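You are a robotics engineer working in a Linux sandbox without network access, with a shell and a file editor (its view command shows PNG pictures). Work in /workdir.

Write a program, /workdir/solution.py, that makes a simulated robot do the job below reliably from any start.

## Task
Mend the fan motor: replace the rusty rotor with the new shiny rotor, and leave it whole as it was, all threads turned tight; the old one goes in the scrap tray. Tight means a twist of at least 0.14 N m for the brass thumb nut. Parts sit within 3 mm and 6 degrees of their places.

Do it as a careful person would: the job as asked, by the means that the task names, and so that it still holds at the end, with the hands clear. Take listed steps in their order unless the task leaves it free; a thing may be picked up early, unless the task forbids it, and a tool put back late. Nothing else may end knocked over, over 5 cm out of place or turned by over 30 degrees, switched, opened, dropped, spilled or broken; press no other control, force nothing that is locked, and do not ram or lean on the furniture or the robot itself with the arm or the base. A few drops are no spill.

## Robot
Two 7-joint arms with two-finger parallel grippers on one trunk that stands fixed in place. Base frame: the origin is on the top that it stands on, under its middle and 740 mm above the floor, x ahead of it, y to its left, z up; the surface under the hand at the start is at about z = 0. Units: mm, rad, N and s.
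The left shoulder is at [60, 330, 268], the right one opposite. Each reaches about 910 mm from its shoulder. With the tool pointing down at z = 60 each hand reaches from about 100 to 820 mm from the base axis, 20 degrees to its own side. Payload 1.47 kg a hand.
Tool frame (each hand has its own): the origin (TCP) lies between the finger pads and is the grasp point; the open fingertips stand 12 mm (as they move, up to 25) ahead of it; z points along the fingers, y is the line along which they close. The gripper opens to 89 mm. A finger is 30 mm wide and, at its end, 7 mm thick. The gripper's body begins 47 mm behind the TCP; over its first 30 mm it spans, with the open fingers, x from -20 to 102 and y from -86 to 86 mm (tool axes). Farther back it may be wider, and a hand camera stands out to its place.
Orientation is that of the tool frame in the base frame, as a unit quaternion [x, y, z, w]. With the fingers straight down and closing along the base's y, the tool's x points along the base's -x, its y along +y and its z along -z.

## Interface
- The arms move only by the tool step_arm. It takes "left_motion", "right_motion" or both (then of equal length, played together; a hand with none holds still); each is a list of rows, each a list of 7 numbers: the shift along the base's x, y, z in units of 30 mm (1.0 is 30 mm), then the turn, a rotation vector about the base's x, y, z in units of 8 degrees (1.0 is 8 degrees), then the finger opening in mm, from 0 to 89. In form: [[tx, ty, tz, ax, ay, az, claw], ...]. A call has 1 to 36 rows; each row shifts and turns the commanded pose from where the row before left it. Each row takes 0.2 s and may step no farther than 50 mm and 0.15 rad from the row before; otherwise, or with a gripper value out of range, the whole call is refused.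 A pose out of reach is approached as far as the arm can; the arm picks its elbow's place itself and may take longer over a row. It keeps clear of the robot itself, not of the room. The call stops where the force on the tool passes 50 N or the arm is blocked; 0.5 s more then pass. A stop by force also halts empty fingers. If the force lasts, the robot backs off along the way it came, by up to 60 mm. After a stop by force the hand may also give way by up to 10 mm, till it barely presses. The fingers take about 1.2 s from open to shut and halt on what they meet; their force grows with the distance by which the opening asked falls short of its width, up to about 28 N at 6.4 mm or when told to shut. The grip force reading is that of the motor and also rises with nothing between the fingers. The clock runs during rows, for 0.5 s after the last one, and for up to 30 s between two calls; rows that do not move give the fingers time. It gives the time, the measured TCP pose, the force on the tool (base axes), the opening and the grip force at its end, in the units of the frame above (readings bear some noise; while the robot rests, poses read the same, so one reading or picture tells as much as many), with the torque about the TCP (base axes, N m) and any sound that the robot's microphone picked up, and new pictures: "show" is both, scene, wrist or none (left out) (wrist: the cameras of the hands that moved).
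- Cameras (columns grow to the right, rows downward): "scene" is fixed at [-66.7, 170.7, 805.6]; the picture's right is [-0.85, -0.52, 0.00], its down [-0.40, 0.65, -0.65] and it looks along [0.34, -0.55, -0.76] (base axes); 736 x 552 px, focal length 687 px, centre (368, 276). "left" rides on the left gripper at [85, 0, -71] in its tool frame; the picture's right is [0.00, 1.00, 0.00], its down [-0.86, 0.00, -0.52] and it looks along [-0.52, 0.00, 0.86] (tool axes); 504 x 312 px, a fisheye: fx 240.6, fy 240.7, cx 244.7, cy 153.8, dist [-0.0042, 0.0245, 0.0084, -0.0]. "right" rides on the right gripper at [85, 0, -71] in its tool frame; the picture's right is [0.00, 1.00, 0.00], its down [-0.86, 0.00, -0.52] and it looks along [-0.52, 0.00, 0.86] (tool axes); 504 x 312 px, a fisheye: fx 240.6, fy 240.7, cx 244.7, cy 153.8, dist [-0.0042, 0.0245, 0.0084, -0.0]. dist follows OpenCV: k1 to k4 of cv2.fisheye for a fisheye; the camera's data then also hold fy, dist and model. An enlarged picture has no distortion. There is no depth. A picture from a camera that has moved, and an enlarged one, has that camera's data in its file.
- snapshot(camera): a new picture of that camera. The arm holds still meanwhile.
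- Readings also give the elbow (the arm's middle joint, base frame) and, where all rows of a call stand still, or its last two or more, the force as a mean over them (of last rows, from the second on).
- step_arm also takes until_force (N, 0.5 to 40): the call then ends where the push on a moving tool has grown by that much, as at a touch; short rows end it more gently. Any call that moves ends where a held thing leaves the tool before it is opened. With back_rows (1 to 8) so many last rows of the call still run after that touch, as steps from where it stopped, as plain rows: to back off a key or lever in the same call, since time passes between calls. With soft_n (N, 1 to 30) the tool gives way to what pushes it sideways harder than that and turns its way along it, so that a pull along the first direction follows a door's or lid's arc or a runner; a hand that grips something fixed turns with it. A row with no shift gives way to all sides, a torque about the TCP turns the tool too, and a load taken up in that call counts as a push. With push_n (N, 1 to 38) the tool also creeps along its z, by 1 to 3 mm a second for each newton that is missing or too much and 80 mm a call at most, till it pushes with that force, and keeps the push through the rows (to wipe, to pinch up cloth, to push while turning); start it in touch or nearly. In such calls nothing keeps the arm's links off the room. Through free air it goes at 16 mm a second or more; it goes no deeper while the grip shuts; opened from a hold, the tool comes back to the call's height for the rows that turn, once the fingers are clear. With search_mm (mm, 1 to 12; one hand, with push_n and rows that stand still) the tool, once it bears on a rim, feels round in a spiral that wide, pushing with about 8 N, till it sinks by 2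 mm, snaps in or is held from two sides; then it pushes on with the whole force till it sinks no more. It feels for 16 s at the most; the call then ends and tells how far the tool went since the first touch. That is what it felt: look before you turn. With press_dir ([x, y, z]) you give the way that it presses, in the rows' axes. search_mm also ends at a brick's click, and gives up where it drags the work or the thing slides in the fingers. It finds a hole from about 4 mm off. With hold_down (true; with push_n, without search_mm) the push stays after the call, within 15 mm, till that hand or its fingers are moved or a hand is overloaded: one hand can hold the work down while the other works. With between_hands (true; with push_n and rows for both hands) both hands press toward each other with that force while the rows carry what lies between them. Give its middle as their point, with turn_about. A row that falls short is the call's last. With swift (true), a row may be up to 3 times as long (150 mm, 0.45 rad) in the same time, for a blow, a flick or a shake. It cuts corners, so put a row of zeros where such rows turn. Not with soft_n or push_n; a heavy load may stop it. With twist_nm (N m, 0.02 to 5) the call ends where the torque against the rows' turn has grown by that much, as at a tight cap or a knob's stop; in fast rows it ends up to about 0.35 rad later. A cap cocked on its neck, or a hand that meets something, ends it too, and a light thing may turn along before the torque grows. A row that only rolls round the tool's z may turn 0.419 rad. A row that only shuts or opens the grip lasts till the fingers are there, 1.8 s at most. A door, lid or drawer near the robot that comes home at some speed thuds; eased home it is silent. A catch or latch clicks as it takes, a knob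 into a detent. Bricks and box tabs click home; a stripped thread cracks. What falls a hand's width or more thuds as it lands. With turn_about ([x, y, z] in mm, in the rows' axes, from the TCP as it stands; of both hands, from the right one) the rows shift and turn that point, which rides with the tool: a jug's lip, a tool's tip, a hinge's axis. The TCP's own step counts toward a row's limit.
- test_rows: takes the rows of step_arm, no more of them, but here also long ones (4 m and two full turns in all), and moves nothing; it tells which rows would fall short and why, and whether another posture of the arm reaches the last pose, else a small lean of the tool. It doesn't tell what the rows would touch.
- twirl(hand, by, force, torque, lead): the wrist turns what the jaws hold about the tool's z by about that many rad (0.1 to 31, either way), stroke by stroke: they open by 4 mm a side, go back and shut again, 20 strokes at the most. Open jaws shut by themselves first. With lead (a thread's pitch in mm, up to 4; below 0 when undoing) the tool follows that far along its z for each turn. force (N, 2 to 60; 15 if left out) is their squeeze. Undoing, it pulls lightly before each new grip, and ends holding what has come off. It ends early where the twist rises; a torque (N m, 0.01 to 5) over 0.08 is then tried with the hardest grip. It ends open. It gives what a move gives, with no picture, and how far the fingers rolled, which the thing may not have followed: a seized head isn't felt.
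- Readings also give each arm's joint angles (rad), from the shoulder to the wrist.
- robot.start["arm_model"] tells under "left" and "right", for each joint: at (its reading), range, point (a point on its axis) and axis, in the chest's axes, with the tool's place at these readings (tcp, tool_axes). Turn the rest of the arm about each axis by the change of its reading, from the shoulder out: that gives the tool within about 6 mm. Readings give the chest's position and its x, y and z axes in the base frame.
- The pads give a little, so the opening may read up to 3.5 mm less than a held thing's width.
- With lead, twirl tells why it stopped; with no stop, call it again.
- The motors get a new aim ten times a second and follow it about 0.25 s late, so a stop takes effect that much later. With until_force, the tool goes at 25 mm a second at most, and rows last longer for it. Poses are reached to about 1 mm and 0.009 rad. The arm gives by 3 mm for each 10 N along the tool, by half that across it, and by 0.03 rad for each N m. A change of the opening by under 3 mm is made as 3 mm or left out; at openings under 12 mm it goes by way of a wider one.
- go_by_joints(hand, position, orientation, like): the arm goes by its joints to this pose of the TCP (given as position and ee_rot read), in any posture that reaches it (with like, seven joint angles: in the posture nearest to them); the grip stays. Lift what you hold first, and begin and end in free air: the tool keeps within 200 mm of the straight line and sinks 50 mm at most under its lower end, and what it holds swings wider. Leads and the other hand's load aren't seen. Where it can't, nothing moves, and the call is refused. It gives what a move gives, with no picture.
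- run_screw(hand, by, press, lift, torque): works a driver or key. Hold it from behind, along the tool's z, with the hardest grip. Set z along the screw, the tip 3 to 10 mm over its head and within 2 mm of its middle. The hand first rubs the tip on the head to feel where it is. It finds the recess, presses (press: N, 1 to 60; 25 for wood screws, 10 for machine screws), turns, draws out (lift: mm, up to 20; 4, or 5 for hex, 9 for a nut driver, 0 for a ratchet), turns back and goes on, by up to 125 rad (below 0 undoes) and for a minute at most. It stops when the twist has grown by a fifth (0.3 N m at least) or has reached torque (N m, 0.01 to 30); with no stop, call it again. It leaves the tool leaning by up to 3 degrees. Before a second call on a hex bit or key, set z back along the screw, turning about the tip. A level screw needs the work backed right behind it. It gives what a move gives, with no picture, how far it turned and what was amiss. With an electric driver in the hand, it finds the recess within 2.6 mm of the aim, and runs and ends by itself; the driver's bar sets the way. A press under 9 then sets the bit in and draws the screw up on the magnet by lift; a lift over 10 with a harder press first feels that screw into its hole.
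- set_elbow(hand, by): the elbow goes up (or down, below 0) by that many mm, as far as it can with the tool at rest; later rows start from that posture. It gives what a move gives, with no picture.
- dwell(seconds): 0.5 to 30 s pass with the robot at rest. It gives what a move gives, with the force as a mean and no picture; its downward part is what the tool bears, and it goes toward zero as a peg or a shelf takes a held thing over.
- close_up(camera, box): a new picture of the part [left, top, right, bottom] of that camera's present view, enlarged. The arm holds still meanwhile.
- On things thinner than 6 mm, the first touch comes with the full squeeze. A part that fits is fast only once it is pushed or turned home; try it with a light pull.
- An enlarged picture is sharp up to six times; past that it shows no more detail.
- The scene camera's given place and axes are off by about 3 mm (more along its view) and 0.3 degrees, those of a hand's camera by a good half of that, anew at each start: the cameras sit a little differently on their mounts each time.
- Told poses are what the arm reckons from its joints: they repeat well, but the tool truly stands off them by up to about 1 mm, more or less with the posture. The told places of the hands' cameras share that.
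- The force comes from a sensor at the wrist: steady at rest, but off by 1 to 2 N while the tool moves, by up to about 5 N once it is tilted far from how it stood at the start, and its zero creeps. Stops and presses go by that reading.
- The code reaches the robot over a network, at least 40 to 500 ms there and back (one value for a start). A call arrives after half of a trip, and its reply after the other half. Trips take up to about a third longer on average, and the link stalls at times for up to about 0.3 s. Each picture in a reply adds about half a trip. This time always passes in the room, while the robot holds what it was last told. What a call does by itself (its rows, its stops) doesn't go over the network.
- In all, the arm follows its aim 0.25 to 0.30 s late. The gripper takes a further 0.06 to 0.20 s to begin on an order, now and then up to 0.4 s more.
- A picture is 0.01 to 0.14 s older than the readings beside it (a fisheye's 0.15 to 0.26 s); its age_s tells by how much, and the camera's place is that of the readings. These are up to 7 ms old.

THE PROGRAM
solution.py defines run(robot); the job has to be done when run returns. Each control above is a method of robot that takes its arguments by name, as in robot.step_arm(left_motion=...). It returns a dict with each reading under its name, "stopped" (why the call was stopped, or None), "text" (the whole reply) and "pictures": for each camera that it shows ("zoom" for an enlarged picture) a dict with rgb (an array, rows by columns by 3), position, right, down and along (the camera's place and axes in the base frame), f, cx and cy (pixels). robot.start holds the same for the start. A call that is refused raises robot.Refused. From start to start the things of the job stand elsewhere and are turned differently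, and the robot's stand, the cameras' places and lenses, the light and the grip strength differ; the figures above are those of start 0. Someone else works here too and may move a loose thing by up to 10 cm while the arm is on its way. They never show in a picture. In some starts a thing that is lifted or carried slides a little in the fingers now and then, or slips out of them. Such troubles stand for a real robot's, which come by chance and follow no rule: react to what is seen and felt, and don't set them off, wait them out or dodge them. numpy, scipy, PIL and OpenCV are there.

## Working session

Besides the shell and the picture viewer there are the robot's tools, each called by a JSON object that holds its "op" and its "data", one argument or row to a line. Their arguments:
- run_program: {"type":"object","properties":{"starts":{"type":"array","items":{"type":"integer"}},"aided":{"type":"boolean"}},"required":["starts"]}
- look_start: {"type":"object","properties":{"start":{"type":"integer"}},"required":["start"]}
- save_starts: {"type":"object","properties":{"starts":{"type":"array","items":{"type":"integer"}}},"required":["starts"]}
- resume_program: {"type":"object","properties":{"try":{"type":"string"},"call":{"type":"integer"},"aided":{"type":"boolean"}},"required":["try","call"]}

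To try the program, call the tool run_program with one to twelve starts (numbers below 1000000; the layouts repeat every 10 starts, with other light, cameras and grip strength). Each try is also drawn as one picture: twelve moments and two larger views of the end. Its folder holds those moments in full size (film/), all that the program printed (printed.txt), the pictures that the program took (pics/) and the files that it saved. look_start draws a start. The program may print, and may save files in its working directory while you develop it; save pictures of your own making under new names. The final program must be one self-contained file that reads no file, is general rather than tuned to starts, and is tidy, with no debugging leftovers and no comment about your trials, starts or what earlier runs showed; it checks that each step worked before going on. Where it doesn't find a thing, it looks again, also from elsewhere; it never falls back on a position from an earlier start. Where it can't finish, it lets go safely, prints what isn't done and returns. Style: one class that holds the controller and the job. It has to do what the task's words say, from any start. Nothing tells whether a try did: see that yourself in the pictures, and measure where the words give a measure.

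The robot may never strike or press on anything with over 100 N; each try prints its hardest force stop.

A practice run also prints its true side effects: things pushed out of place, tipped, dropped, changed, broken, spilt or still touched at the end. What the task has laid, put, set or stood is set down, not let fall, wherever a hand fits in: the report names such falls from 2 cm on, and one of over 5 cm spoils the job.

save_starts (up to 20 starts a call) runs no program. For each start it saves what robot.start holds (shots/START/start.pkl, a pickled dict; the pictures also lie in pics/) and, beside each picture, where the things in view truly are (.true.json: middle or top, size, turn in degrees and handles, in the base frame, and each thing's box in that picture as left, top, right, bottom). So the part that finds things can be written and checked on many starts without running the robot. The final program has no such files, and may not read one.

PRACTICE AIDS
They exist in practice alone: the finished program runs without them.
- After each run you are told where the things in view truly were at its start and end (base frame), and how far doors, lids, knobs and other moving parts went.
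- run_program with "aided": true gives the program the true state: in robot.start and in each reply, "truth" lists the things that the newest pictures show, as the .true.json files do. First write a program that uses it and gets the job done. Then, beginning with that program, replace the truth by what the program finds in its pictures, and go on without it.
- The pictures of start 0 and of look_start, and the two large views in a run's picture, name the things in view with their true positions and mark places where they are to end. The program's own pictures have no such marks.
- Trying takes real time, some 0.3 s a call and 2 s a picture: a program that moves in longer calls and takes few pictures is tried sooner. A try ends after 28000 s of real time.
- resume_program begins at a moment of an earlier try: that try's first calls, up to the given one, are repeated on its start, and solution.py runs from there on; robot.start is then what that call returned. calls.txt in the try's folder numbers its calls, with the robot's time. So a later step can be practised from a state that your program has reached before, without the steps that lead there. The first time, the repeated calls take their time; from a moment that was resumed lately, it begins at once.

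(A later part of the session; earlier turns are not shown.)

```bash
cd /workdir && sed -n 1,520p src/main.py
```

```text
"""Mends the fan motor: swaps the rusty rotor for the shiny one and closes the motor again.

One hand does the work and finds every part with its own camera, by fitting edge models.
Lengths are in mm, headings in degrees; a part's frame has its origin under its middle.
"""
from contextlib import suppress
from functools import cache
from itertools import product
from types import SimpleNamespace

import cv2
import numpy as np
from scipy.optimize import least_squares
from scipy.spatial import KDTree
from scipy.spatial.transform import Rotation

UP = np.array([0.0, 0.0, 1.0])


def turn(rotvec):
    return Rotation.from_rotvec(rotvec).as_matrix()


def rotvec_of(rot):
    return Rotation.from_matrix(rot).as_rotvec()


def yawed(degrees):
    return turn(UP * np.radians(degrees))


def yaw_of(rot):
    return np.degrees(np.arctan2(rot[1, 0], rot[0, 0]))


def wrap(degrees, period=360):
    return (degrees + period / 2) % period - period / 2


def pointing_down(heading, lean=0):
    """The tool's orientation with its fingers down and its camera toward the heading; a lean raises the camera."""
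    return yawed(heading) @ turn([0, -np.radians(lean), 0]) @ np.diag([1.0, -1.0, -1.0])


def angle_between(a, b):
    return np.degrees(np.linalg.norm(rotvec_of(a @ b.T)))


def lean_of(facing):
    return np.degrees(np.arcsin(facing[2, 0]))


def at_height(place, z):
    return np.array([place[0], place[1], z], float)


def apart(a, b):
    return np.linalg.norm(np.asarray(a)[..., :2] - np.asarray(b)[..., :2], axis=-1)


def outside(pose, half, places):
    """How far places lie outside a level rectangle; below 0 inside it."""
    return (np.abs(((places - pose[0]) @ pose[1])[..., :2]) - half).max(-1)


# ---------------------------------------------------------------------------------------------
# Edge models

def ring(radius, z, colour, wall=0.0, count=32, at=(0, 0)):
    """Edge points of a circle: x, y, z, outward normal, height of the wall below it, contrast."""
    angles = (np.arange(count) + 0.5) * 2 * np.pi / count
    return np.array([[at[0] + radius * c, at[1] + radius * s, z, c, s, wall, *colour]
                     for c, s in zip(np.cos(angles), np.sin(angles))])


def box(length, width, z, colour, wall=0.0, count=(12, 9), at=(0, 0), yaw=0):
    """Edge points of a rectangle, in the form that ring gives."""
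    along, across = ((np.arange(n) + 1) / (n + 1) - 0.5 for n in count)
    sides = [[t * length, sign * width / 2, 0, sign] for sign in (-1, 1) for t in along]
    sides += [[sign * length / 2, t * width, sign, 0] for sign in (-1, 1) for t in across]
    rot = yawed(yaw)[:2, :2]
    return np.array([[*rot @ np.add(side[:2], at), z, *rot @ side[2:], wall, *colour] for side in sides])


def shifted(shape, offset):
    return shape + np.r_[offset, np.zeros(6)]


def outline(part, tilt, yaw, line_of_sight):
    """Edge points of a round part at rest with its top tilted toward the yaw; the origin is under its thickest disc."""
    rot, middle = yawed(yaw) @ turn([0, np.radians(tilt), 0]), np.mean(part.discs[0][2:])

    def circle(radius, z):
        return ring(radius, z - middle, DARK)[:, :3] @ rot.T

    def rim(solids, colour, count):
        mask = np.zeros((1000, 1000), np.uint8)
        for points in solids:
            cast = points[:, :2] - points[:, 2:] * line_of_sight[:2] / line_of_sight[2]
            cv2.fillConvexPoly(mask, cv2.convexHull(np.int32(4 * cast + 500.5)), 1)
        line = (cv2.findContours(mask, cv2.RETR_EXTERNAL, cv2.CHAIN_APPROX_NONE)[0][0][:, 0] - 500) / 4
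        normals = (np.roll(line, -4, 0) - np.roll(line, 4, 0))[:, ::-1] * [-1, 1]
        return [[*line[k], height, *normals[k] / np.linalg.norm(normals[k]), 0, *colour]
                for k in np.arange(count) * len(line) // count]

    body = [np.vstack([circle(radius, foot), circle(radius, top)]) for _, radius, foot, top in part.discs]
    height, end_on = -np.vstack(body)[:, 2].min(), rot[:, 2] @ line_of_sight / np.linalg.norm(line_of_sight)
    shape = rim(body, part.colour, 48)
    if part.bore and abs(end_on) > 0.3:
        shape += rim([circle(part.bore, part.height * (end_on < 0))], DARK, 14)
    return np.array(shape)


# Contrasts: weights on the relative red, green and blue inside an edge against outside it.
DARK, PALE, WOOD = (-0.33, -0.33, -0.33), (-1, 0, 1.3), (1.5, -0.5, -1.5)
BLUE, BRASS, RED = (-1, 0, 1), (0, 1, -1), (1, -1, 0)
WHITE, RUST, STEEL = (-0.8, 0, 2.8), (0, 2, -2.6), (-3, 0, 3)
# Ceilings (weights and an offset) let steel stand out against the blue plate too, and rust against shade in the tray.
CEILINGS = {STEEL: (3, 0, -3, 1), RUST: (0, 2, 0, -9.1)}

STUD_OFFSET, SHAFT_TOP, ROTOR_CORE = 48, 165, 39
NUT_SEAT, COVER_SEAT, SPACER_SEAT, ROTOR_SEAT = 115, 90, 95, 40
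PLATE_TOP, REST_TOP, SOCKET_SEAT, TRAY_FLOOR, TRAY_RIM = 10.5, 10, 12, 4, 32
PLATE_HALF, REST_HALF, TRAY_HALF, SOCKET_OFFSET = (80, 60), 100, (90, 65), 55

PLATE = box(159.4, 119.2, PLATE_TOP, BLUE, wall=10)
REST = box(2 * REST_HALF, 2 * REST_HALF, REST_TOP, WOOD, wall=10, count=(9, 9))
SOCKET = ring(4.5, 30, DARK, count=12)
TRAY = box(180, 130, 30, RED, count=(8, 6))
NUT = np.vstack([ring(10.75, 14.5, BRASS, wall=9), ring(2.8, 14.5, DARK, count=10)])
SLOTS = np.vstack([box(13.9, 5.9, 25.2, DARK, count=(3, 1), at=(24, 0), yaw=yaw) for yaw in range(30, 360, 60)])
EARS = np.vstack([ring(radius, 25, colour, count=10, at=(x, 0))
                  for x in (-STUD_OFFSET, STUD_OFFSET) for radius, colour in ((7.5, PALE), (3.4, DARK))])
COVER = np.vstack([SLOTS, EARS, ring(7.3, 42.3, BRASS, count=12)])
SPACER = np.vstack([ring(7.9, 16, PALE, wall=16, count=24), ring(4.7, 16, DARK, count=12)])
ROTOR = ring(21.8, 51.5, PALE, count=40)
RUSTY_ROTOR = ring(21.8, 51.5, RUST, wall=24, count=40)
LYING_ROTOR = box(32, 42, 26, BRASS, count=(5, 6))
MOTOR = np.vstack([PLATE, shifted(SLOTS, (0, 0, COVER_SEAT)),
                   *(shifted(NUT, (x, 0, NUT_SEAT)) for x in (-STUD_OFFSET, STUD_OFFSET))])


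# ---------------------------------------------------------------------------------------------
# Vision. A view is a picture with its camera; its mount is the measured error of the camera's
# told place and axes.

def make_view(picture, mount):
    return SimpleNamespace(cam=picture, mount=mount, rgb=picture['rgb'].astype(np.float32) + 12,
                           eye=np.array(picture['position'], float),
                           axes=np.array([picture[key] for key in ('right', 'down', 'along')], float))


def project(view, points, mount=None):
    cam, mount = view.cam, view.mount if mount is None else mount
    local = ((points - view.eye) @ view.axes.T - mount[:3]) @ turn(mount[3:])
    if cam.get('model') == 'fisheye':
        off = np.maximum(np.hypot(local[..., 0], local[..., 1]), 1e-6)
        angle = np.arctan2(off, local[..., 2])
        scale = angle * np.polyval([*cam['dist'][::-1], 1], angle ** 2) / off
    else:
        scale = 1 / np.maximum(local[..., 2], 1e-6)
    return local[..., :2] * (scale * cam['f'])[..., None] + [cam['cx'], cam['cy']]


def colours(view, points):
    """The colours at a two-dimensional array of points, NaN outside the picture."""
    pixels = (project(view, points) - 0.5).astype(np.float32)
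    return cv2.remap(view.rgb, pixels, None, cv2.INTER_LINEAR, borderValue=(np.nan,) * 3)


def level_grid(centre, half, step):
    axes = [c + step * np.arange(-h, h + 1) for c, h in zip(centre, half)]
    return np.stack(np.broadcast_arrays(axes[0][:, None], axes[1], centre[2]), -1)


def search(view, shape, centre, reach, step, yaws=(0,), ruled_out=None):
    """Finds the best match of an upright shape at the centre's height: place, turn and score."""
    pad = int(np.hypot(shape[:, 0], shape[:, 1]).max() / step) + 4
    half = (np.broadcast_to(reach, 2) / step).astype(int)
    grid, layers = level_grid(centre, half + pad, step), {}

    def window(array, offset):
        i, j = np.round(offset / step).astype(int) + pad
        return array[i:i + 2 * half[0] + 1, j:j + 2 * half[1] + 1]

    def contrast(point, normal, z, colour):
        key = (z, *colour)
        if key not in layers:
            logs = np.log(colours(view, grid + z * UP))
            layers[key] = logs @ np.float32(colour)
            if ceiling := CEILINGS.get(key[1:]):
                layers[key] = np.minimum(layers[key], logs @ np.float32(ceiling[:3]) + ceiling[3])
        return window(layers[key], point - 1.3 * step * normal) - window(layers[key], point + 1.3 * step * normal)

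    places, scores = window(grid, np.zeros(2)), []
    for yaw in yaws:
        rot, total = yawed(yaw)[:2, :2], 0
        for edge in shape:
            point, normal = rot @ edge[:2], rot @ edge[3:5]
            value = contrast(point, normal, edge[2], edge[6:])
            if edge[5]:
                facing = places[..., :2] @ normal < (view.eye[:2] - point) @ normal
                value = np.where(facing, contrast(point, normal, edge[2] - edge[5], edge[6:]), value)
            total = total + np.nan_to_num(np.clip(value / 0.3, -0.5, 1))
        scores.append(total / len(shape))
    scores = np.array(scores)
    if ruled_out:
        scores[:, ruled_out(places)] = -1
    k, i, j = np.unravel_index(np.argmax(scores), scores.shape)
    return places[i, j].copy(), yawed(yaws[k]), float(scores[k, i, j])


def best_of(matches):
    return max(matches, key=lambda match: match[2])


def edges(view, shape, place, rot, mount, reach):
    """Seeks each of a shape's edges within reach along its normal.

    Gives the model points that found one, the pixels found, the vectors that turn a pixel error
    into millimetres across the edge, and the share of the model that lies in the picture.
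    """
    view = SimpleNamespace(**{**vars(view), 'mount': mount})
    points, normals = shape[:, :3].copy(), np.c_[shape[:, 3:5], np.zeros(len(shape))]
    facing = np.sum(((view.eye - place) @ rot - points) * normals, 1) > 0
    points[:, 2] -= facing * shape[:, 5]
    world, outward = place + points @ rot.T, normals @ rot.T
    sideways, pixel = np.cross(rot[:, 2], outward), project(view, world)
    stretch = np.stack([project(view, world + way) - pixel for way in (outward, sideways)], -1)
    gauge = np.linalg.pinv(stretch)[:, 0]
    step = np.median(np.linalg.norm(gauge, axis=1)) / 2
    shifts = np.arange(-int(reach / step) - 8, int(reach / step) + 9) * step
    line = world[:, None] + shifts[:, None] * outward[:, None]
    profile = sum(colours(view, line + k * step * sideways[:, None]) for k in (-3, 0, 3))
    seen = np.isfinite(profile).all((1, 2))
    profile, shifts, each = np.nan_to_num(profile, nan=1), shifts[5:-5], np.arange(len(shape))
    inner, outer = (sum(profile[:, k:k + len(shifts)] for k in ks) for ks in (range(5), range(6, 11)))
    value = np.sum(2 * (inner - outer) / (inner + outer) * shape[:, None, 6:], -1)
    peak = (value >= np.roll(value, 1, 1)) & (value > np.roll(value, -1, 1))
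    best = np.argmax((peak * np.tanh(value / 0.4) / (1 + (shifts / reach) ** 2))[:, 3:-3], 1) + 3
    good = seen & peak[each, best] & (value[each, best] > 0.1)
    near = best[:, None] + np.arange(-3, 4)
    jump = (inner - outer)[each[:, None], near]
    weight = np.sum(jump * jump[:, 3:4], -1)
    weight = np.maximum(weight - 0.75 * weight.max(1, keepdims=True), 1e-9)
    shift = np.sum(weight * shifts[near], 1) / weight.sum(1)
    return points[good], project(view, world + shift[:, None] * outward)[good], gauge[good], seen.mean()


def fit(views, shape, place, rot, slack, reach, mount_slack=(0,) * 6):
    """Fits a shape's pose to its edges in the views.

    slack is how far the pose may be off, in mm and rad along the shape's own axes; mount_slack is
    the same for the camera. Gives the pose, the mount and the share of the edges that agree.
    """
    spread = np.r_[slack, mount_slack]
    free = spread > 0

    def unpack(values):
        change = np.zeros(len(spread))
        change[free] = values * spread[free]
        return place + rot @ change[:3], rot @ turn(change[3:6]), views[0].mount + change[6:]

    def errors(values):
        now_place, now_rot, mount = unpack(values)
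        return np.concatenate([np.sum((project(view, now_place + points @ now_rot.T, mount) - pixels) * gauge, 1)
                               for view, (points, pixels, gauge, _) in zip(views, found)])

    values = np.zeros(free.sum())
    distance = np.linalg.norm(place + rot @ shape[:, :3].mean(0) - views[0].eye)
    grain = max(0.15, 0.5 * distance / views[0].cam['f'])
    for width in (reach, reach / 2, reach / 4, 0):
        width = max(width, 4 * grain)
        found = [edges(view, shape, *unpack(values), width) for view in views]
        for _ in range(4):
            error = errors(values)
            slope = np.array([errors(values + 1e-3 * unit) - error for unit in np.eye(len(values))]) / 1e-3
            weighted = slope / (1 + (4 * error / width) ** 2) / grain ** 2
            values -= np.linalg.solve(weighted @ slope.T + np.eye(len(values)), weighted @ error + values)
    seen = max(sum(f[3] for f in found), 0.6 * len(views)) * len(shape)
    return (*unpack(values), np.sum(np.abs(errors(values)) < 3 * grain) / seen)


def clutter(views, centre, reach):
    """Points of the table around the centre that have the colour of wood in none of the views, and its two ends."""
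    step, bare = 6, False
    grid = level_grid(at_height(centre, 0), np.array(reach) // step, step)
    for view in views:
        red, green, blue = cv2.GaussianBlur(np.log(colours(view, grid)), (3, 3), 0.6).transpose(2, 0, 1)
        warmth, redness, light = (c - np.nanpercentile(c, 60) for c in (red - blue, red - green, red))
        wood = (warmth > -0.15) & (warmth < 0.8) & (redness < 0.45) & (light > -0.7)
        bare = bare | cv2.erode(wood.astype(np.uint8), np.ones((3, 3), np.uint8))
    bare[:, [0, -1]] = 0
    return grid[bare == 0]


# ---------------------------------------------------------------------------------------------
# The job

def make_part(name, shape, colour, discs, bore, tilts, grip, width, opening, entry):
    """A part's measures and state.

    discs (x, radius, foot, top) make up its body, the thickest first; tilts are those at which it can
    come to rest. grip is the TCP's height over its foot, entry the height over its seat at which it is
    clear of the motor. spot is the place kept free for it; a stray part may lie in any of its tilts.
    """
    return SimpleNamespace(
        name=name, shape=shape, colour=colour, discs=discs, bore=bore, tilts=tilts,
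        grip=grip, width=width, opening=opening, entry=entry,
        radius=max(abs(disc[0]) + disc[1] for disc in discs), height=max(disc[3] for disc in discs),
        place=None, rot=np.eye(3), tilt=0, seat=None, spot=None, in_motor=True, handled=False, stray=False)


@cache
def hand_points(opening):
    """Points on the outside of the hand, in the tool's frame."""
    plates = [(-15, 15, opening / 2 + 10, z) for z in (25, 10, -5)]
    plates += [(-20, 20, opening / 2 + 45, z) for z in (-18, -32, -47, -62)]
    plates += [(0, 102, 35, z) for z in (-47, -65, -85)] + [(-60, 60, 70, z) for z in range(-77, -300, -36)]
    return np.array([[x, y, z] for back, front, side, z in plates
                     for x in np.linspace(back, front, int((front - back) / 12) + 2)
                     for y in np.linspace(-side, side, int(side / 6) + 2)])


class FanMotorJob:
    TRAVEL_HEIGHT = 280
    ARM_LENGTH = 620                # how far out the hand gets at that height
    FINGERS = 25.4                  # from the TCP to the tips of nearly shut fingers
    LOOK_HEIGHT = SHAFT_TOP + 32    # the fingertips just clear the shaft
    ROLL_ROW = 23.5                 # degrees in a row that only rolls
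    PITCH = 1.0                     # of the studs' thread
    PRELOAD = 1.0                   # mm by which the hand leads a nut that it turns
    TIGHT = 0.14                    # N m

    def __init__(self, robot):
        self.robot, self.reply = robot, robot.start
        self.troubles = RuntimeError, InterruptedError, robot.Refused
        self.hand = self.aim = self.zero = self.held = self.hold = None
        self.claw, self.steady, self.mount, self.blocked = 89, True, np.zeros(6), []
        self.motor = self.rest = self.tray = self.sockets = self.clutter = None
        nut, rotor = [(0, 10.75, 5, 14.5), (0, 6, 0, 5)], [(0, 22, 27, 51), (0, 19, 23, 55), (0, 4, 0, 125)]
        cover = [(0, 38, 0, 25), (0, 12, 25, 42), (-STUD_OFFSET, 8, 20, 25), (STUD_OFFSET, 8, 20, 25)]
        self.nuts = [make_part(f'{which} nut', NUT, BRASS, nut, 2.8, (0, 48, 90, 180), 28, 21.6, 32, 10)
                     for which in ('first', 'second')]
        self.cover = make_part('cover', COVER, PALE, cover, 0, (), 55, 23.5, 40, 56)
        self.spacer = make_part('spacer', SPACER, WHITE, [(0, 8, 0, 16)], 4.7, (0, 90), 31.4, 15.4, 28, 70)
        self.old_rotor = make_part('rusty rotor', RUSTY_ROTOR, RUST, rotor, 0, (90, 80), 115, 7.8, 26, 56)
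        self.new_rotor = make_part('shiny rotor', ROTOR, STEEL, rotor, 0, (90, 80), 115, 7.8, 26, 56)
        self.rotors = [self.new_rotor, self.old_rotor]
        self.parts = [*self.nuts, self.cover, self.spacer, *self.rotors]

    # ---- readings

    def use(self, hand):
        self.hand = hand
        self.aim = self.pose()

    def reading(self, name):
        return np.array(self.reply[f'{self.hand}_{name}'], float)

    def pose(self):
        return self.reading('position'), Rotation.from_quat(self.reading('ee_rot')).as_matrix()

    def shoulder(self, hand=None):
        return at_height(self.robot.start['arm_model'][hand or self.hand]['point'][0], 0)

    def outward(self, place):
        """The heading from the shoulder to the place: with it the wrist is in the middle of its range."""
        way = place - self.shoulder()
        return np.degrees(np.arctan2(way[1], way[0]))

    def twist(self):
        """How far the hand is rolled from the middle of the wrist's range."""
        return wrap(yaw_of(self.aim[1]) - self.outward(self.aim[0]))

    def tare(self):
        self.zero = np.r_[self.reading('contact_force'), self.reading('ft_torque')]

    def load(self):
        """Force and torque on the hand since it was last tared."""
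        return np.r_[self.reading('contact_force'), self.reading('ft_torque')] - self.zero

    def gripping(self, part):
        return min(abs(self.reading('opening') - width) for width in (part.width, 2 * part.radius)) < 2.5

    def note(self, reply, aim=None):
        """Takes in the reply to a move; aim is the commanded pose, where it is not the measured one."""
        self.reply, self.steady = reply, False
        self.aim = aim or self.pose()
        if self.held and not self.gripping(self.held):
            raise InterruptedError(f'the {self.held.name} slipped out of the fingers')

    # ---- motion

    def row(self, shift=(0, 0, 0), rotvec=(0, 0, 0)):
        return [*map(float, np.divide(shift, 30)), *map(float, np.degrees(rotvec) / 8), self.claw]

    def claw_row(self, opening):
        self.claw = opening
        return self.row()

    def roll_rows(self, degrees):
        count = int(abs(degrees) / self.ROLL_ROW) + 1
        return [self.row(rotvec=UP * np.radians(degrees) / count)] * count

    def play(self, rows, **guards):
        """Runs rows on the working hand; tells whether they were stopped."""
        for first in range(0, len(rows), 36):
            batch, (place, rot) = rows[first:first + 36], self.aim
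            for row in np.array(batch):
                place, rot = place + 30 * row[:3], turn(np.radians(8 * row[3:6])) @ rot
            reply = self.robot.step_arm(**{f'{self.hand}_motion': batch}, **guards)
            diverted = reply['stopped'] or 'out of reach' in reply['text'] or 'push_n' in guards
            self.note(reply, None if diverted else (place, rot))
            if reply['stopped']:
                return True
        return False

    def move(self, place, rot=None, pace=45, **guards):
        """Goes straight to a pose; tells whether it was stopped."""
        shift, rotvec = place - self.aim[0], np.zeros(3) if rot is None else rotvec_of(rot @ self.aim[1].T)
        count = int(max(np.linalg.norm(shift) / pace, np.linalg.norm(rotvec) / 0.14)) + 1
        return self.play([self.row(shift / count, rotvec / count)] * count, **guards)

    def reach(self, place, rot=None, pace=45):
        """Goes to a pose through free air, and makes sure that it is there."""
        if self.move(place, rot, pace) or np.linalg.norm(self.pose()[0] - place) > 4:
            raise RuntimeError('the hand cannot get to a place')

    def feel_down(self, height, force):
        """Goes down to this height at most; tells whether it touched something."""
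        return self.move(at_height(self.aim[0], height), pace=4, until_force=force)

    def rise(self, height):
        if self.aim[0][2] < height - 2:
            self.move(at_height(self.aim[0], height), pace=35)

    def roll_to(self, heading):
        degrees = wrap(heading - self.outward(self.aim[0])) - self.twist()
        if abs(degrees) > 8:
            self.play(self.roll_rows(degrees))

    def in_reach(self, poses):
        """Tells whether the arm can go through these poses from where it is."""
        rows, (here, facing) = [], self.aim
        for place, rot in poses:
            rows.append(self.row(place - here, rotvec_of(rot @ facing.T)))
            here, facing = place, rot
        return 'every row is in reach' in self.robot.test_rows(**{f'{self.hand}_motion': rows})['text']

    def posture(self, place, rot):
        """Joint angles for a pose, with the elbow in the upright plane through shoulder and tool."""
        model, chest = self.robot.start['arm_model'][self.hand], self.robot.start['chest position']

        def miss(angles):
            spin, shift = np.eye(3), np.array(chest, float)
            for axis, point, told, angle in zip(model['axis'], model['point'], model['at'], angles):
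                joint = turn(np.multiply(axis, angle - told))
                spin, shift = spin @ joint, shift + spin @ (point - joint @ point)
            return np.r_[(spin @ model['tcp'] + shift - place) / 100,
                         rotvec_of(spin @ np.transpose(model['tool_axes']) @ rot.T), 0.01 * angles[2]]

        low, high = np.transpose(model['range'])
        outward = self.outward(place)
        guess = [np.radians(outward), -0.3, 0, 2.2, 0, 1.3, np.radians(wrap(outward - yaw_of(rot)))]
        return least_squares(miss, np.clip(guess, low + 0.03, high - 0.03), bounds=(low + 0.02, high - 0.02)).x

    def swing(self, place):
        """Goes by the joints to a place, or as near as the arm is long, and ends with the camera outward."""
        rot = pointing_down(self.outward(place))
        place = place - rot[:, 0] * max(apart(place, self.shoulder()) - self.ARM_LENGTH, 0)
        try:
            self.note(self.robot.go_by_joints(
                hand=self.hand, position=place.tolist(), orientation=Rotation.from_matrix(rot).as_quat().tolist(),
                like=self.posture(place, rot).tolist()))
        except self.robot.Refused:
            self.roll_to(self.outward(self.aim[0]))
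            self.move(place, rot, pace=30)

    def travel(self, place, height=TRAVEL_HEIGHT):
        """Goes high over a place. A swing past the motor leads over it, not out over what stands behind."""
        self.rise(min(height, self.TRAVEL_HEIGHT))
        if height <= self.TRAVEL_HEIGHT:
            motor, ends = self.motor[0], np.array([self.aim[0], place])
            sides = [wrap(self.outward(end) - self.outward(motor)) > 0 for end in ends]
            if sides[0] != sides[1] and apart(ends, motor).min() > 120:
                self.swing(at_height(motor, height))
        self.swing(at_height(place, height))

    def park(self, hand, aside=0):
        """Puts a hand high up before its shoulder; an elbow that stands far out is drawn in first."""
        self.use(hand)
        if abs(self.reading('elbow')[1]) > abs(self.shoulder()[1]) + 70:
            self.note(self.robot.set_elbow(hand=hand, by=120))
        self.travel(self.shoulder() + [300, aside, 0], 420)

    # ---- looking

    def come_to_rest(self):
        """Pictures are older than the readings, so they are true only once the arm has stood a while."""
        if not self.steady:
            self.note(self.robot.dwell(seconds=0.5), self.aim)
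            self.steady = True

    def snapshot(self):
        self.come_to_rest()
        return make_view(self.robot.snapshot(camera=self.hand)['pictures'][self.hand], self.mount)

    def look(self, point, size):
        """An enlarged picture of a region of this size about the point."""
        self.come_to_rest()
        start, (here, facing) = self.robot.start, self.pose()
        start_rot = Rotation.from_quat(start[f'{self.hand}_ee_rot']).as_matrix()
        point = start[f'{self.hand}_position'] + start_rot @ facing.T @ (point - here)
        view = make_view(start['pictures'][self.hand], self.mount)
        limit = np.array(view.rgb.shape[1::-1])
        half = np.clip(size / 2 * view.cam['f'] / np.linalg.norm(point - view.eye), 42, limit[1] / 2)
        middle = np.clip(project(view, point), half, limit - half)
        corners = [int(round(c)) for c in (*(middle - half), *(middle + half))]
        return make_view(self.robot.close_up(camera=self.hand, box=corners)['pictures']['zoom'], self.mount)
```

```bash
cd /workdir && sed -n 520,900p src/main.py
```

```text
        return make_view(self.robot.close_up(camera=self.hand, box=corners)['pictures']['zoom'], self.mount)

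    def find_flat(self, view, shape, centre, reach, period, least):
        """The pose of a large thing on the table, or None."""
        place, rot, score = search(view, shape, at_height(centre, 0), reach, 4, np.arange(0, period, 4))
        return fit([view], shape, place, rot, (8, 8, 0, 0, 0, 0.1), 8)[:2] if score > least else None

    def follow(self, name, shape, pose, size, period, least):
        """Goes over a large thing and measures its pose anew, wherever nearby it has got to."""
        place, rot = pose
        for aside in ((0, 0, 0), (0, 0, 0), (40, 60, 0), (0, 0, 0), (40, -60, 0), (0, 0, 0)):
            self.travel(place + aside)
            if not any(aside):
                found = fit([self.look(place, size)], shape, place, rot, (4, 4, 0, 0, 0, 0.05), 6)
                if found[3] > least and apart(found[0], place) < 8:
                    return found[:2]
            found = self.find_flat(self.snapshot(), shape, place, 150, period, 0.55)
            if found:
                place, rot = found[0], yawed(yaw_of(rot) + wrap(yaw_of(found[1]) - yaw_of(rot), period))
        raise RuntimeError(f'the {name} is not to be seen')

    def visit_motor(self):
        self.motor = self.follow('motor', PLATE, self.motor, 210, 180, 0.55)

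    def visit_rest(self):
        before, self.rest = self.rest, self.follow('parts rest', REST, self.rest, 300, 90, 0.55)
        for part in self.loose_parts():
            if outside(before, REST_HALF, part.place) < 0:
                part.place = self.rest[0] + self.rest[1] @ before[1].T @ (part.place - before[0])

    def visit_tray(self):
        self.tray = self.follow('scrap tray', TRAY, self.tray, 260, 180, 0.45)

    def seat_of(self, part):
        """Where the part belongs in the motor as it now stands."""
        return self.motor[0] + self.motor[1] @ part.seat[0], self.motor[1] @ part.seat[1]

    def remember_seat(self, part):
        if not part.handled:
            part.seat = self.motor[1].T @ (part.place - self.motor[0]), self.motor[1].T @ part.rot

    def survey(self):
        """Finds motor, rest and tray from both hands, and gives the job to the hand nearer the motor."""
        views = {}
        for hand in ('left', 'right'):
            self.park(hand)
        for hand in ('left', 'right'):
            self.use(hand)
            views[hand] = self.snapshot()
        place = best_of(search(view, PLATE, np.array([240.0, 0, 0]), (160, 600), 4, np.arange(0, 180, 4))
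                        for view in views.values())[0]
        working, idle = sorted(views, key=lambda hand: apart(self.shoulder(hand), place))
        self.use(working)
        view = views[working]
        for aside in (0, 100, 200, None):
            middle = at_height((240, place[1]), 0)
            self.motor = self.motor or self.find_flat(view, PLATE, middle, (160, 450), 180, 0.55)
            self.rest = self.rest or self.find_flat(view, REST, middle, (160, 450), 90, 0.7)
            self.tray = self.tray or self.find_flat(view, TRAY, middle, (160, 450), 180, 0.7)
            if self.motor and self.rest and self.tray:
                break
            if aside is None:
                raise RuntimeError('motor, parts rest and tray are not all to be seen')
            self.travel(self.shoulder() * [1, 1 - aside / 330, 0] + [260, 0, 0], 450)
            view = self.snapshot()
        self.clutter = clutter(views.values(), (300, self.motor[0][1]), (320, 760))
        side = np.sign(self.shoulder(idle)[1])
        if side * self.rest[0][1] > 40:
            self.park(idle, self.rest[0][1])
        self.use(working)

    def calibrate(self):
        """Measures the camera's mount and the motor together, from three headings."""
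        for _ in range(3):
            place, rot = self.motor
            self.travel(place, 230)
            views = []
            for twist in (0, -75, 75):
                self.roll_to(self.outward(place) + twist)
                views.append(self.look(at_height(place, 70), 210))
            near = yaw_of(rot) + np.arange(-12, 13, 2)
            guesses = [search(view, MOTOR, place, 25, 1.5, near) for view in views]
            place, rot = np.mean([guess[0] for guess in guesses], 0), guesses[0][1]
            place, rot, mount, share = fit(views, MOTOR, place, rot, (3, 3, 0, 0, 0, 0.05), 4,
                                           (2, 2, 2.5, 0.005, 0.005, 0.005))
            if share > 0.6:
                break
            self.visit_motor()
        else:
            raise RuntimeError('the motor is not recognised')
        self.motor, self.mount = (place, rot), mount
        for nut, x in zip(self.nuts, (STUD_OFFSET, -STUD_OFFSET)):
            nut.seat = np.array([x, 0, NUT_SEAT]), np.eye(3)
        for part, z in ((self.cover, COVER_SEAT), (self.spacer, SPACER_SEAT)):
            part.seat = z * UP, np.eye(3)

    def study_rest(self):
        """Finds the shiny rotor and the two sockets, which stand in corners of the rest."""
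        for twist in (0, 60, -60):
            self.visit_rest()
            place, rot = self.rest
            self.roll_to(self.outward(place) + twist)
            view = self.look(at_height(place, 40), 260)
            corners = [place + rot @ [x, y, 0] for x in (-SOCKET_OFFSET, SOCKET_OFFSET)
                       for y in (-SOCKET_OFFSET, SOCKET_OFFSET)]
            full = best_of(search(view, ROTOR, corner + SOCKET_SEAT * UP, 8, 1.5) for corner in corners)
            empty = best_of(search(view, SOCKET, corner, 6, 1) for corner in corners if apart(corner, full[0]) > 20)
            if full[2] > 0.5:
                self.new_rotor.place, self.new_rotor.in_motor = full[0], False
                self.sockets = [rot.T @ (at_height(found[0], SOCKET_SEAT) - place) for found in (full, empty)]
                return
        raise RuntimeError('the shiny rotor is not to be seen')

    def plan_spots(self):
        """Keeps a spot free for each part that comes off, clear of all else that was seen on the table."""
        strange = (apart(self.clutter, self.motor[0]) > 120) & (outside(self.tray, TRAY_HALF, self.clutter) > 35)
        self.clutter = self.clutter[strange & (outside(self.rest, REST_HALF, self.clutter) > 15)]
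        for part in (self.cover, self.spacer, *self.nuts):
            self.choose_spot(part)

    # ---- room for the parts and the hand

    def loose_parts(self, besides=None):
        return [part for part in self.parts if not (part.in_motor or part is besides or part is self.held)]

    def loose_discs(self, besides):
        """The loose parts as upright cylinders: place, radius, top."""
        return [(part.place + x * part.rot[:, 0], radius, part.place[2] + top) for part in self.loose_parts(besides)
                for x, radius, _, top in (part.discs[:1] if part.tilt else part.discs)]

    def rest_discs(self):
        return [(socket, 14, 30) for socket in self.socket_places()]

    def motor_top(self):
        return at_height(self.motor[0], NUT_SEAT if self.cover.in_motor else COVER_SEAT + 1)

    def socket_places(self):
        return [self.rest[0] + self.rest[1] @ socket for socket in self.sockets]

    def floor_at(self, places):
        floors = [((socket, self.rest[1]), 5, SOCKET_SEAT) for socket in self.socket_places()]
        floors += [(self.rest, REST_HALF, REST_TOP), (self.motor, PLATE_HALF, PLATE_TOP),
                   (self.tray, TRAY_HALF, TRAY_FLOOR)]
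        return np.max([top * (outside(pose, half, places) < 0) for pose, half, top in floors], 0)

    def leeway(self, places):
        """How far places on the table lie inside the working hand's reach."""
        own, other = self.shoulder(), self.shoulder() * [1, -1, 1]
        return np.min([apart(places, own) - 215, self.ARM_LENGTH - apart(places, own), apart(places, other) - 245,
                       apart(places, (0, 0)) - 115, places[..., 0] - 70], 0)

    def obstacles(self, part):
        """What stands around, other than the part, as upright cylinders: x, y, radius, top."""
        (motor, rot), tray = self.motor, self.tray
        things = [(motor, 40, self.motor_top()[2] - 3), (motor, 8, SHAFT_TOP), ((25, 0), 55, 400)]
        things += [(motor + x * rot[:, 0], 11, NUT_SEAT + 15) for x in (-STUD_OFFSET, STUD_OFFSET)]
        things += [(tray[0] + tray[1] @ point, 5, TRAY_RIM) for point in TRAY[:, :3]]
        things += [(self.shoulder(hand), 70, 400) for hand in ('left', 'right')]
        things += self.rest_discs() + self.loose_discs(part)
        things += [(other.spot, other.radius, other.spot[2] + other.discs[0][3]) for other in self.parts
                   if other is not part and other.spot is not None and not other.handled]
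        return np.array([[place[0], place[1], radius, top] for place, radius, top in things])

    def hand_room(self, part, grips):
        """For each grip (place, turn, opening) at a part, the least gap to whatever reaches up to the hand."""
        things, strange = self.obstacles(part), KDTree(self.clutter[:, :2])
        for tcp, rot, opening in grips:
            points = tcp + hand_points(opening) @ rot.T
            gaps = apart(points[:, None], things) - things[:, 2]
            yield np.min(gaps[points[:, 2:] < things[:, 3] + 3], initial=strange.query(points[:, :2])[0].min())

    def choose_heading(self, part, place, least):
        """The heading at which the hand gets down to the part at this place with most room, or None."""
        tcp, headings = place + part.grip * UP, self.outward(place) + np.array(sorted(range(-135, 136, 15), key=abs))
        grips = [(tcp, pointing_down(heading), part.opening) for heading in headings]
        rooms = np.minimum([*self.hand_room(part, grips)], 15)
        for k in np.argsort(-rooms, kind='stable'):
            tool = pointing_down(headings[k])
            if rooms[k] > least and self.in_reach([(at_height(tcp, self.TRAVEL_HEIGHT), tool), (tcp, tool)]):
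                return headings[k]
        return None

    def free_spots(self, part):
        """Places on the rest or the table that have room all round and are well in reach, best first."""
        grid = level_grid((280, round(self.motor[0][1], -1), 0), (20, 70), 10).reshape(-1, 3)
        grid = grid[(apart(grid, self.rest[0]) < 430) | (apart(grid, self.tray[0]) < 260)]
        edge, leeway = outside(self.rest, REST_HALF, grid), self.leeway(grid)
        radius = max(part.radius, part.height / 2 - 15 if part.tilt else 0)
        room = np.min([outside(self.motor, PLATE_HALF, grid), outside(self.tray, TRAY_HALF, grid),
                       np.where(edge < 0, 10 - edge + radius - part.discs[0][1], edge),
                       KDTree(self.clutter).query(grid)[0] + radius - 60,
                       *(apart(grid, thing) - thing[2] for thing in self.obstacles(part))], 0) - radius
        shows_well = (edge < 0) & (part.shape is not NUT)
        merit = np.minimum(leeway, 80) + np.minimum(room, 40) + 40 * shows_well - 0.1 * apart(grid, self.rest[0])
        if part.spot is not None:
            merit += 200 * (apart(grid, part.spot) < 5)
        grid[:, 2] = self.floor_at(grid)
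        usable = (leeway > 5) & (room > 20)
        return grid[usable][np.argsort(-merit[usable])]

    def choose_spot(self, part):
        """Settles where the part is to wait, and gives the hand's heading there."""
        for place in self.free_spots(part)[::4]:
            heading = self.choose_heading(part, place, 12)
            if heading is not None:
                part.spot = place
                return heading
        raise RuntimeError(f'there is no room to put the {part.name} down')

    # ---- handling

    def sight(self, part, reach):
        """Measures the part's pose from near by; tells whether it is there."""
        view = self.look(part.place + part.shape[:, 2].mean() * UP, 2 * part.radius + 2 * reach + 20)
        is_cover = part is self.cover
        yaws = yaw_of(part.rot) + (np.arange(-90, 90, 3) if is_cover else np.zeros(1))
        place, rot, score = search(view, part.shape, part.place, reach, 0.8, yaws)
        place, rot, _, share = fit([view], part.shape, place, rot, (2, 2, 0, 0, 0, 0.05 * is_cover), 2)
        if score < (0.7 if part in self.rotors else 0.4) or share < 0.35 or score + share < 0.95:
            return False
        part.place, part.rot = place, rot
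        return True

    def sight_stray(self, part, reach):
        """Seeks the part in each of its tilts; tells whether it is there."""
        size, outward = max(part.height, 2 * part.radius), self.outward(part.place)
        view = self.look(part.place + part.radius * UP, 1.5 * size + 2 * reach + 20)
        ways = [(tilt, outward + twist) for tilt in part.tilts
                for twist in np.arange(0, 360, min(400 / size, 10) if tilt % 180 else 360)]
        place, _, score, tilt, yaw = best_of(
            (*search(view, outline(part, *way, part.place - view.eye), part.place, reach, 0.35 + size / 80), *way)
            for way in ways)
        if score < 0.68:
            return False
        part.place, part.rot, part.tilt, part.stray = place, yawed(yaw), tilt, True
        return True

    def candidates(self, part):
        """Yields the places that may hold a loose part: where it was last, then what a look round shows."""
        def ruled_out(places):
            return np.any([self.leeway(places) < -85, KDTree(self.clutter[:, :2]).query(places[..., :2])[0] < 8,
                           *(apart(places, place) < radius + 4 for place, radius, _ in known)], 0)

        yield part.place
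        self.visit_rest()
        yield part.place
        last, known = at_height(part.place, 5), self.rest_discs() + self.loose_discs(part)
        if part is self.cover:
            shape, step, yaws = COVER, 1.5, range(0, 180, 4)
        elif part in self.rotors:
            shape, step, yaws = outline(part, 90, 0, UP), 2.5, range(0, 360, 4)
        else:
            shape, step, yaws = ring(0.9 * part.radius + 1, part.radius, part.colour), part.radius / 4, (0,)
        around = [last + distance * yawed(yaw)[:, 0] for distance in (130, 260) for yaw in range(0, 360, 60)]
        around = [place for place in around if self.leeway(place) > -75 and apart(self.clutter, place).min() > 40]
        perches = [self.motor_top()] if part.bore else []
        for lookout in (last, *perches, self.motor[0], self.rest[0], self.tray[0], *around):
            self.travel(lookout)
            view, on_motor = self.look(lookout, 360), lookout[2] > TRAY_RIM
            for _ in range(3):
                place, part.rot, score = search(view, shape, lookout, 36 if on_motor else 130, step, yaws, ruled_out)
                if score < (0.4 if part is self.cover else 0.55):
                    break
                yield place if on_motor else at_height(place, self.floor_at(place))
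                known.append((place, 6, 0))

    def locate(self, part):
        """Brings the hand over a loose part, wherever it has got to; tells whether it was found."""
        for place in self.candidates(part):
            part.place, part.tilt = place, 0
            self.travel(place)
            if self.sight(part, 12) or part.tilts and self.sight_stray(part, 22):
                return True
        return False

    def close_on(self, part, grip=None):
        """Lowers the open fingers round the part and shuts them; tells whether they hold it."""
        tcp, facing, opening = grip or (part.place + part.grip * UP, pointing_down(yaw_of(self.aim[1])), part.opening)
        self.claw = opening
        self.reach(at_height(tcp, self.aim[0][2]), facing)
        if self.move(tcp, until_force=4) and not (grip and self.aim[0][2] < tcp[2] + part.radius / 2):
            self.blocked.append((tcp, facing))
            return False
        self.play([self.claw_row(0), self.row()])
        if not self.gripping(part):
            self.play([self.claw_row(opening)])
            return False
        here, facing = self.pose()
        self.held, self.hold = part, (facing.T @ (part.place - here) * [1, 0, 1], facing.T @ part.rot)
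        part.handled = True
        return True

    def release(self):
        part, self.held = self.held, None
        here, facing = self.pose()
        part.place, part.rot = here + facing @ self.hold[0], yawed(yaw_of(facing @ self.hold[1]))
        self.play([self.claw_row(float(self.reading('opening')) + part.opening - part.width), self.row()])

    def lift(self, distance):
        """Draws the held part straight up, and fails if it sticks."""
        part, height = self.held, self.aim[0][2] + distance
        for _ in range(3):
            if not self.move(at_height(self.aim[0], height), until_force=9):
                return
        self.release()
        raise RuntimeError(f'the {part.name} sticks')

    def feel_shaft(self):
        """How far over its seat the rotor in the motor stands, by a touch with shut fingers; None if there is none."""
        seated, self.claw = at_height(self.seat_of(self.cover)[0], SHAFT_TOP + self.FINGERS), self.new_rotor.opening
        self.reach(seated + 30 * UP)
        self.play([self.claw_row(0)])
        touched, height = self.feel_down(seated[2] - 8, 3), self.aim[0][2] - seated[2]
        self.reach(seated + 30 * UP)
        return height if touched else None

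    def take_from_motor(self, part):
        """Draws a part off the motor's axis, if it is there; one that fell back may stand higher than its seat."""
        raised = 0
        for attempt in range(3):
            self.visit_motor()
            if part.handled and part in self.rotors and (raised := self.feel_shaft()) is None:
                return
            part.place, part.rot = self.seat_of(part)
            part.place[2] += raised
            self.claw = part.opening
            self.reach(at_height(part.place, self.LOOK_HEIGHT + raised))
            if part not in self.rotors and not self.sight(part, 4) and not attempt:
                continue
            self.remember_seat(part)
            if self.close_on(part):
                return self.lift(part.entry + 5)
            if part.handled:
                raised += self.aim[0][2] - part.place[2] - part.grip + 3

    def try_to_take(self, part):
        """Takes a part that has been located; a stray one is only set right."""
        if part.stray:
            return (self.rescue_rotor if part in self.rotors else self.rescue)(part)
        heading = next((heading for least in (15, 6, 0, -10, -22)
                        if (heading := self.choose_heading(part, part.place, least)) is not None), None)
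        if heading is None:
            part.stray = part.bore > 0
            return
        self.claw = part.opening
        self.roll_to(heading)
        self.reach(at_height(part.place, self.LOOK_HEIGHT), pointing_down(heading))
        blocked = self.move(part.place + (part.height + 40) * UP, until_force=5)
        if not blocked and self.sight(part, 5) and self.close_on(part):
            self.lift(25)

    def pick_up(self, part):
        """Takes a part from the rest or the table."""
        for _ in range(10):
            if not self.locate(part):
                raise RuntimeError(f'the {part.name} is not to be seen')
            self.try_to_take(part)
            if self.held:
                return
        raise RuntimeError(f'the {part.name} cannot be picked up')

    def take_out(self, part):
        """Gets the part into the hand if it is in the motor."""
        if part.in_motor:
            (self.unscrew if part.shape is NUT else self.take_from_motor)(part)
            part.in_motor, part.place = False, at_height(part.place, PLATE_TOP)

    def put_aside(self, part):
        """Sets the held part down: a rotor in a socket, any other on a free spot."""
        for _ in range(3):
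            if part in self.rotors or outside(self.rest, REST_HALF, part.spot) < part.radius + 110:
                self.visit_rest()
            if part in self.rotors:
                socket = self.socket_places()[self.rotors.index(part)]
                if self.insert(part, socket, (-3, 15)):
                    part.place = socket
                    return
                continue
            heading, place = self.choose_spot(part), part.spot
            tcp = place + part.grip * UP
            self.travel(place)
```

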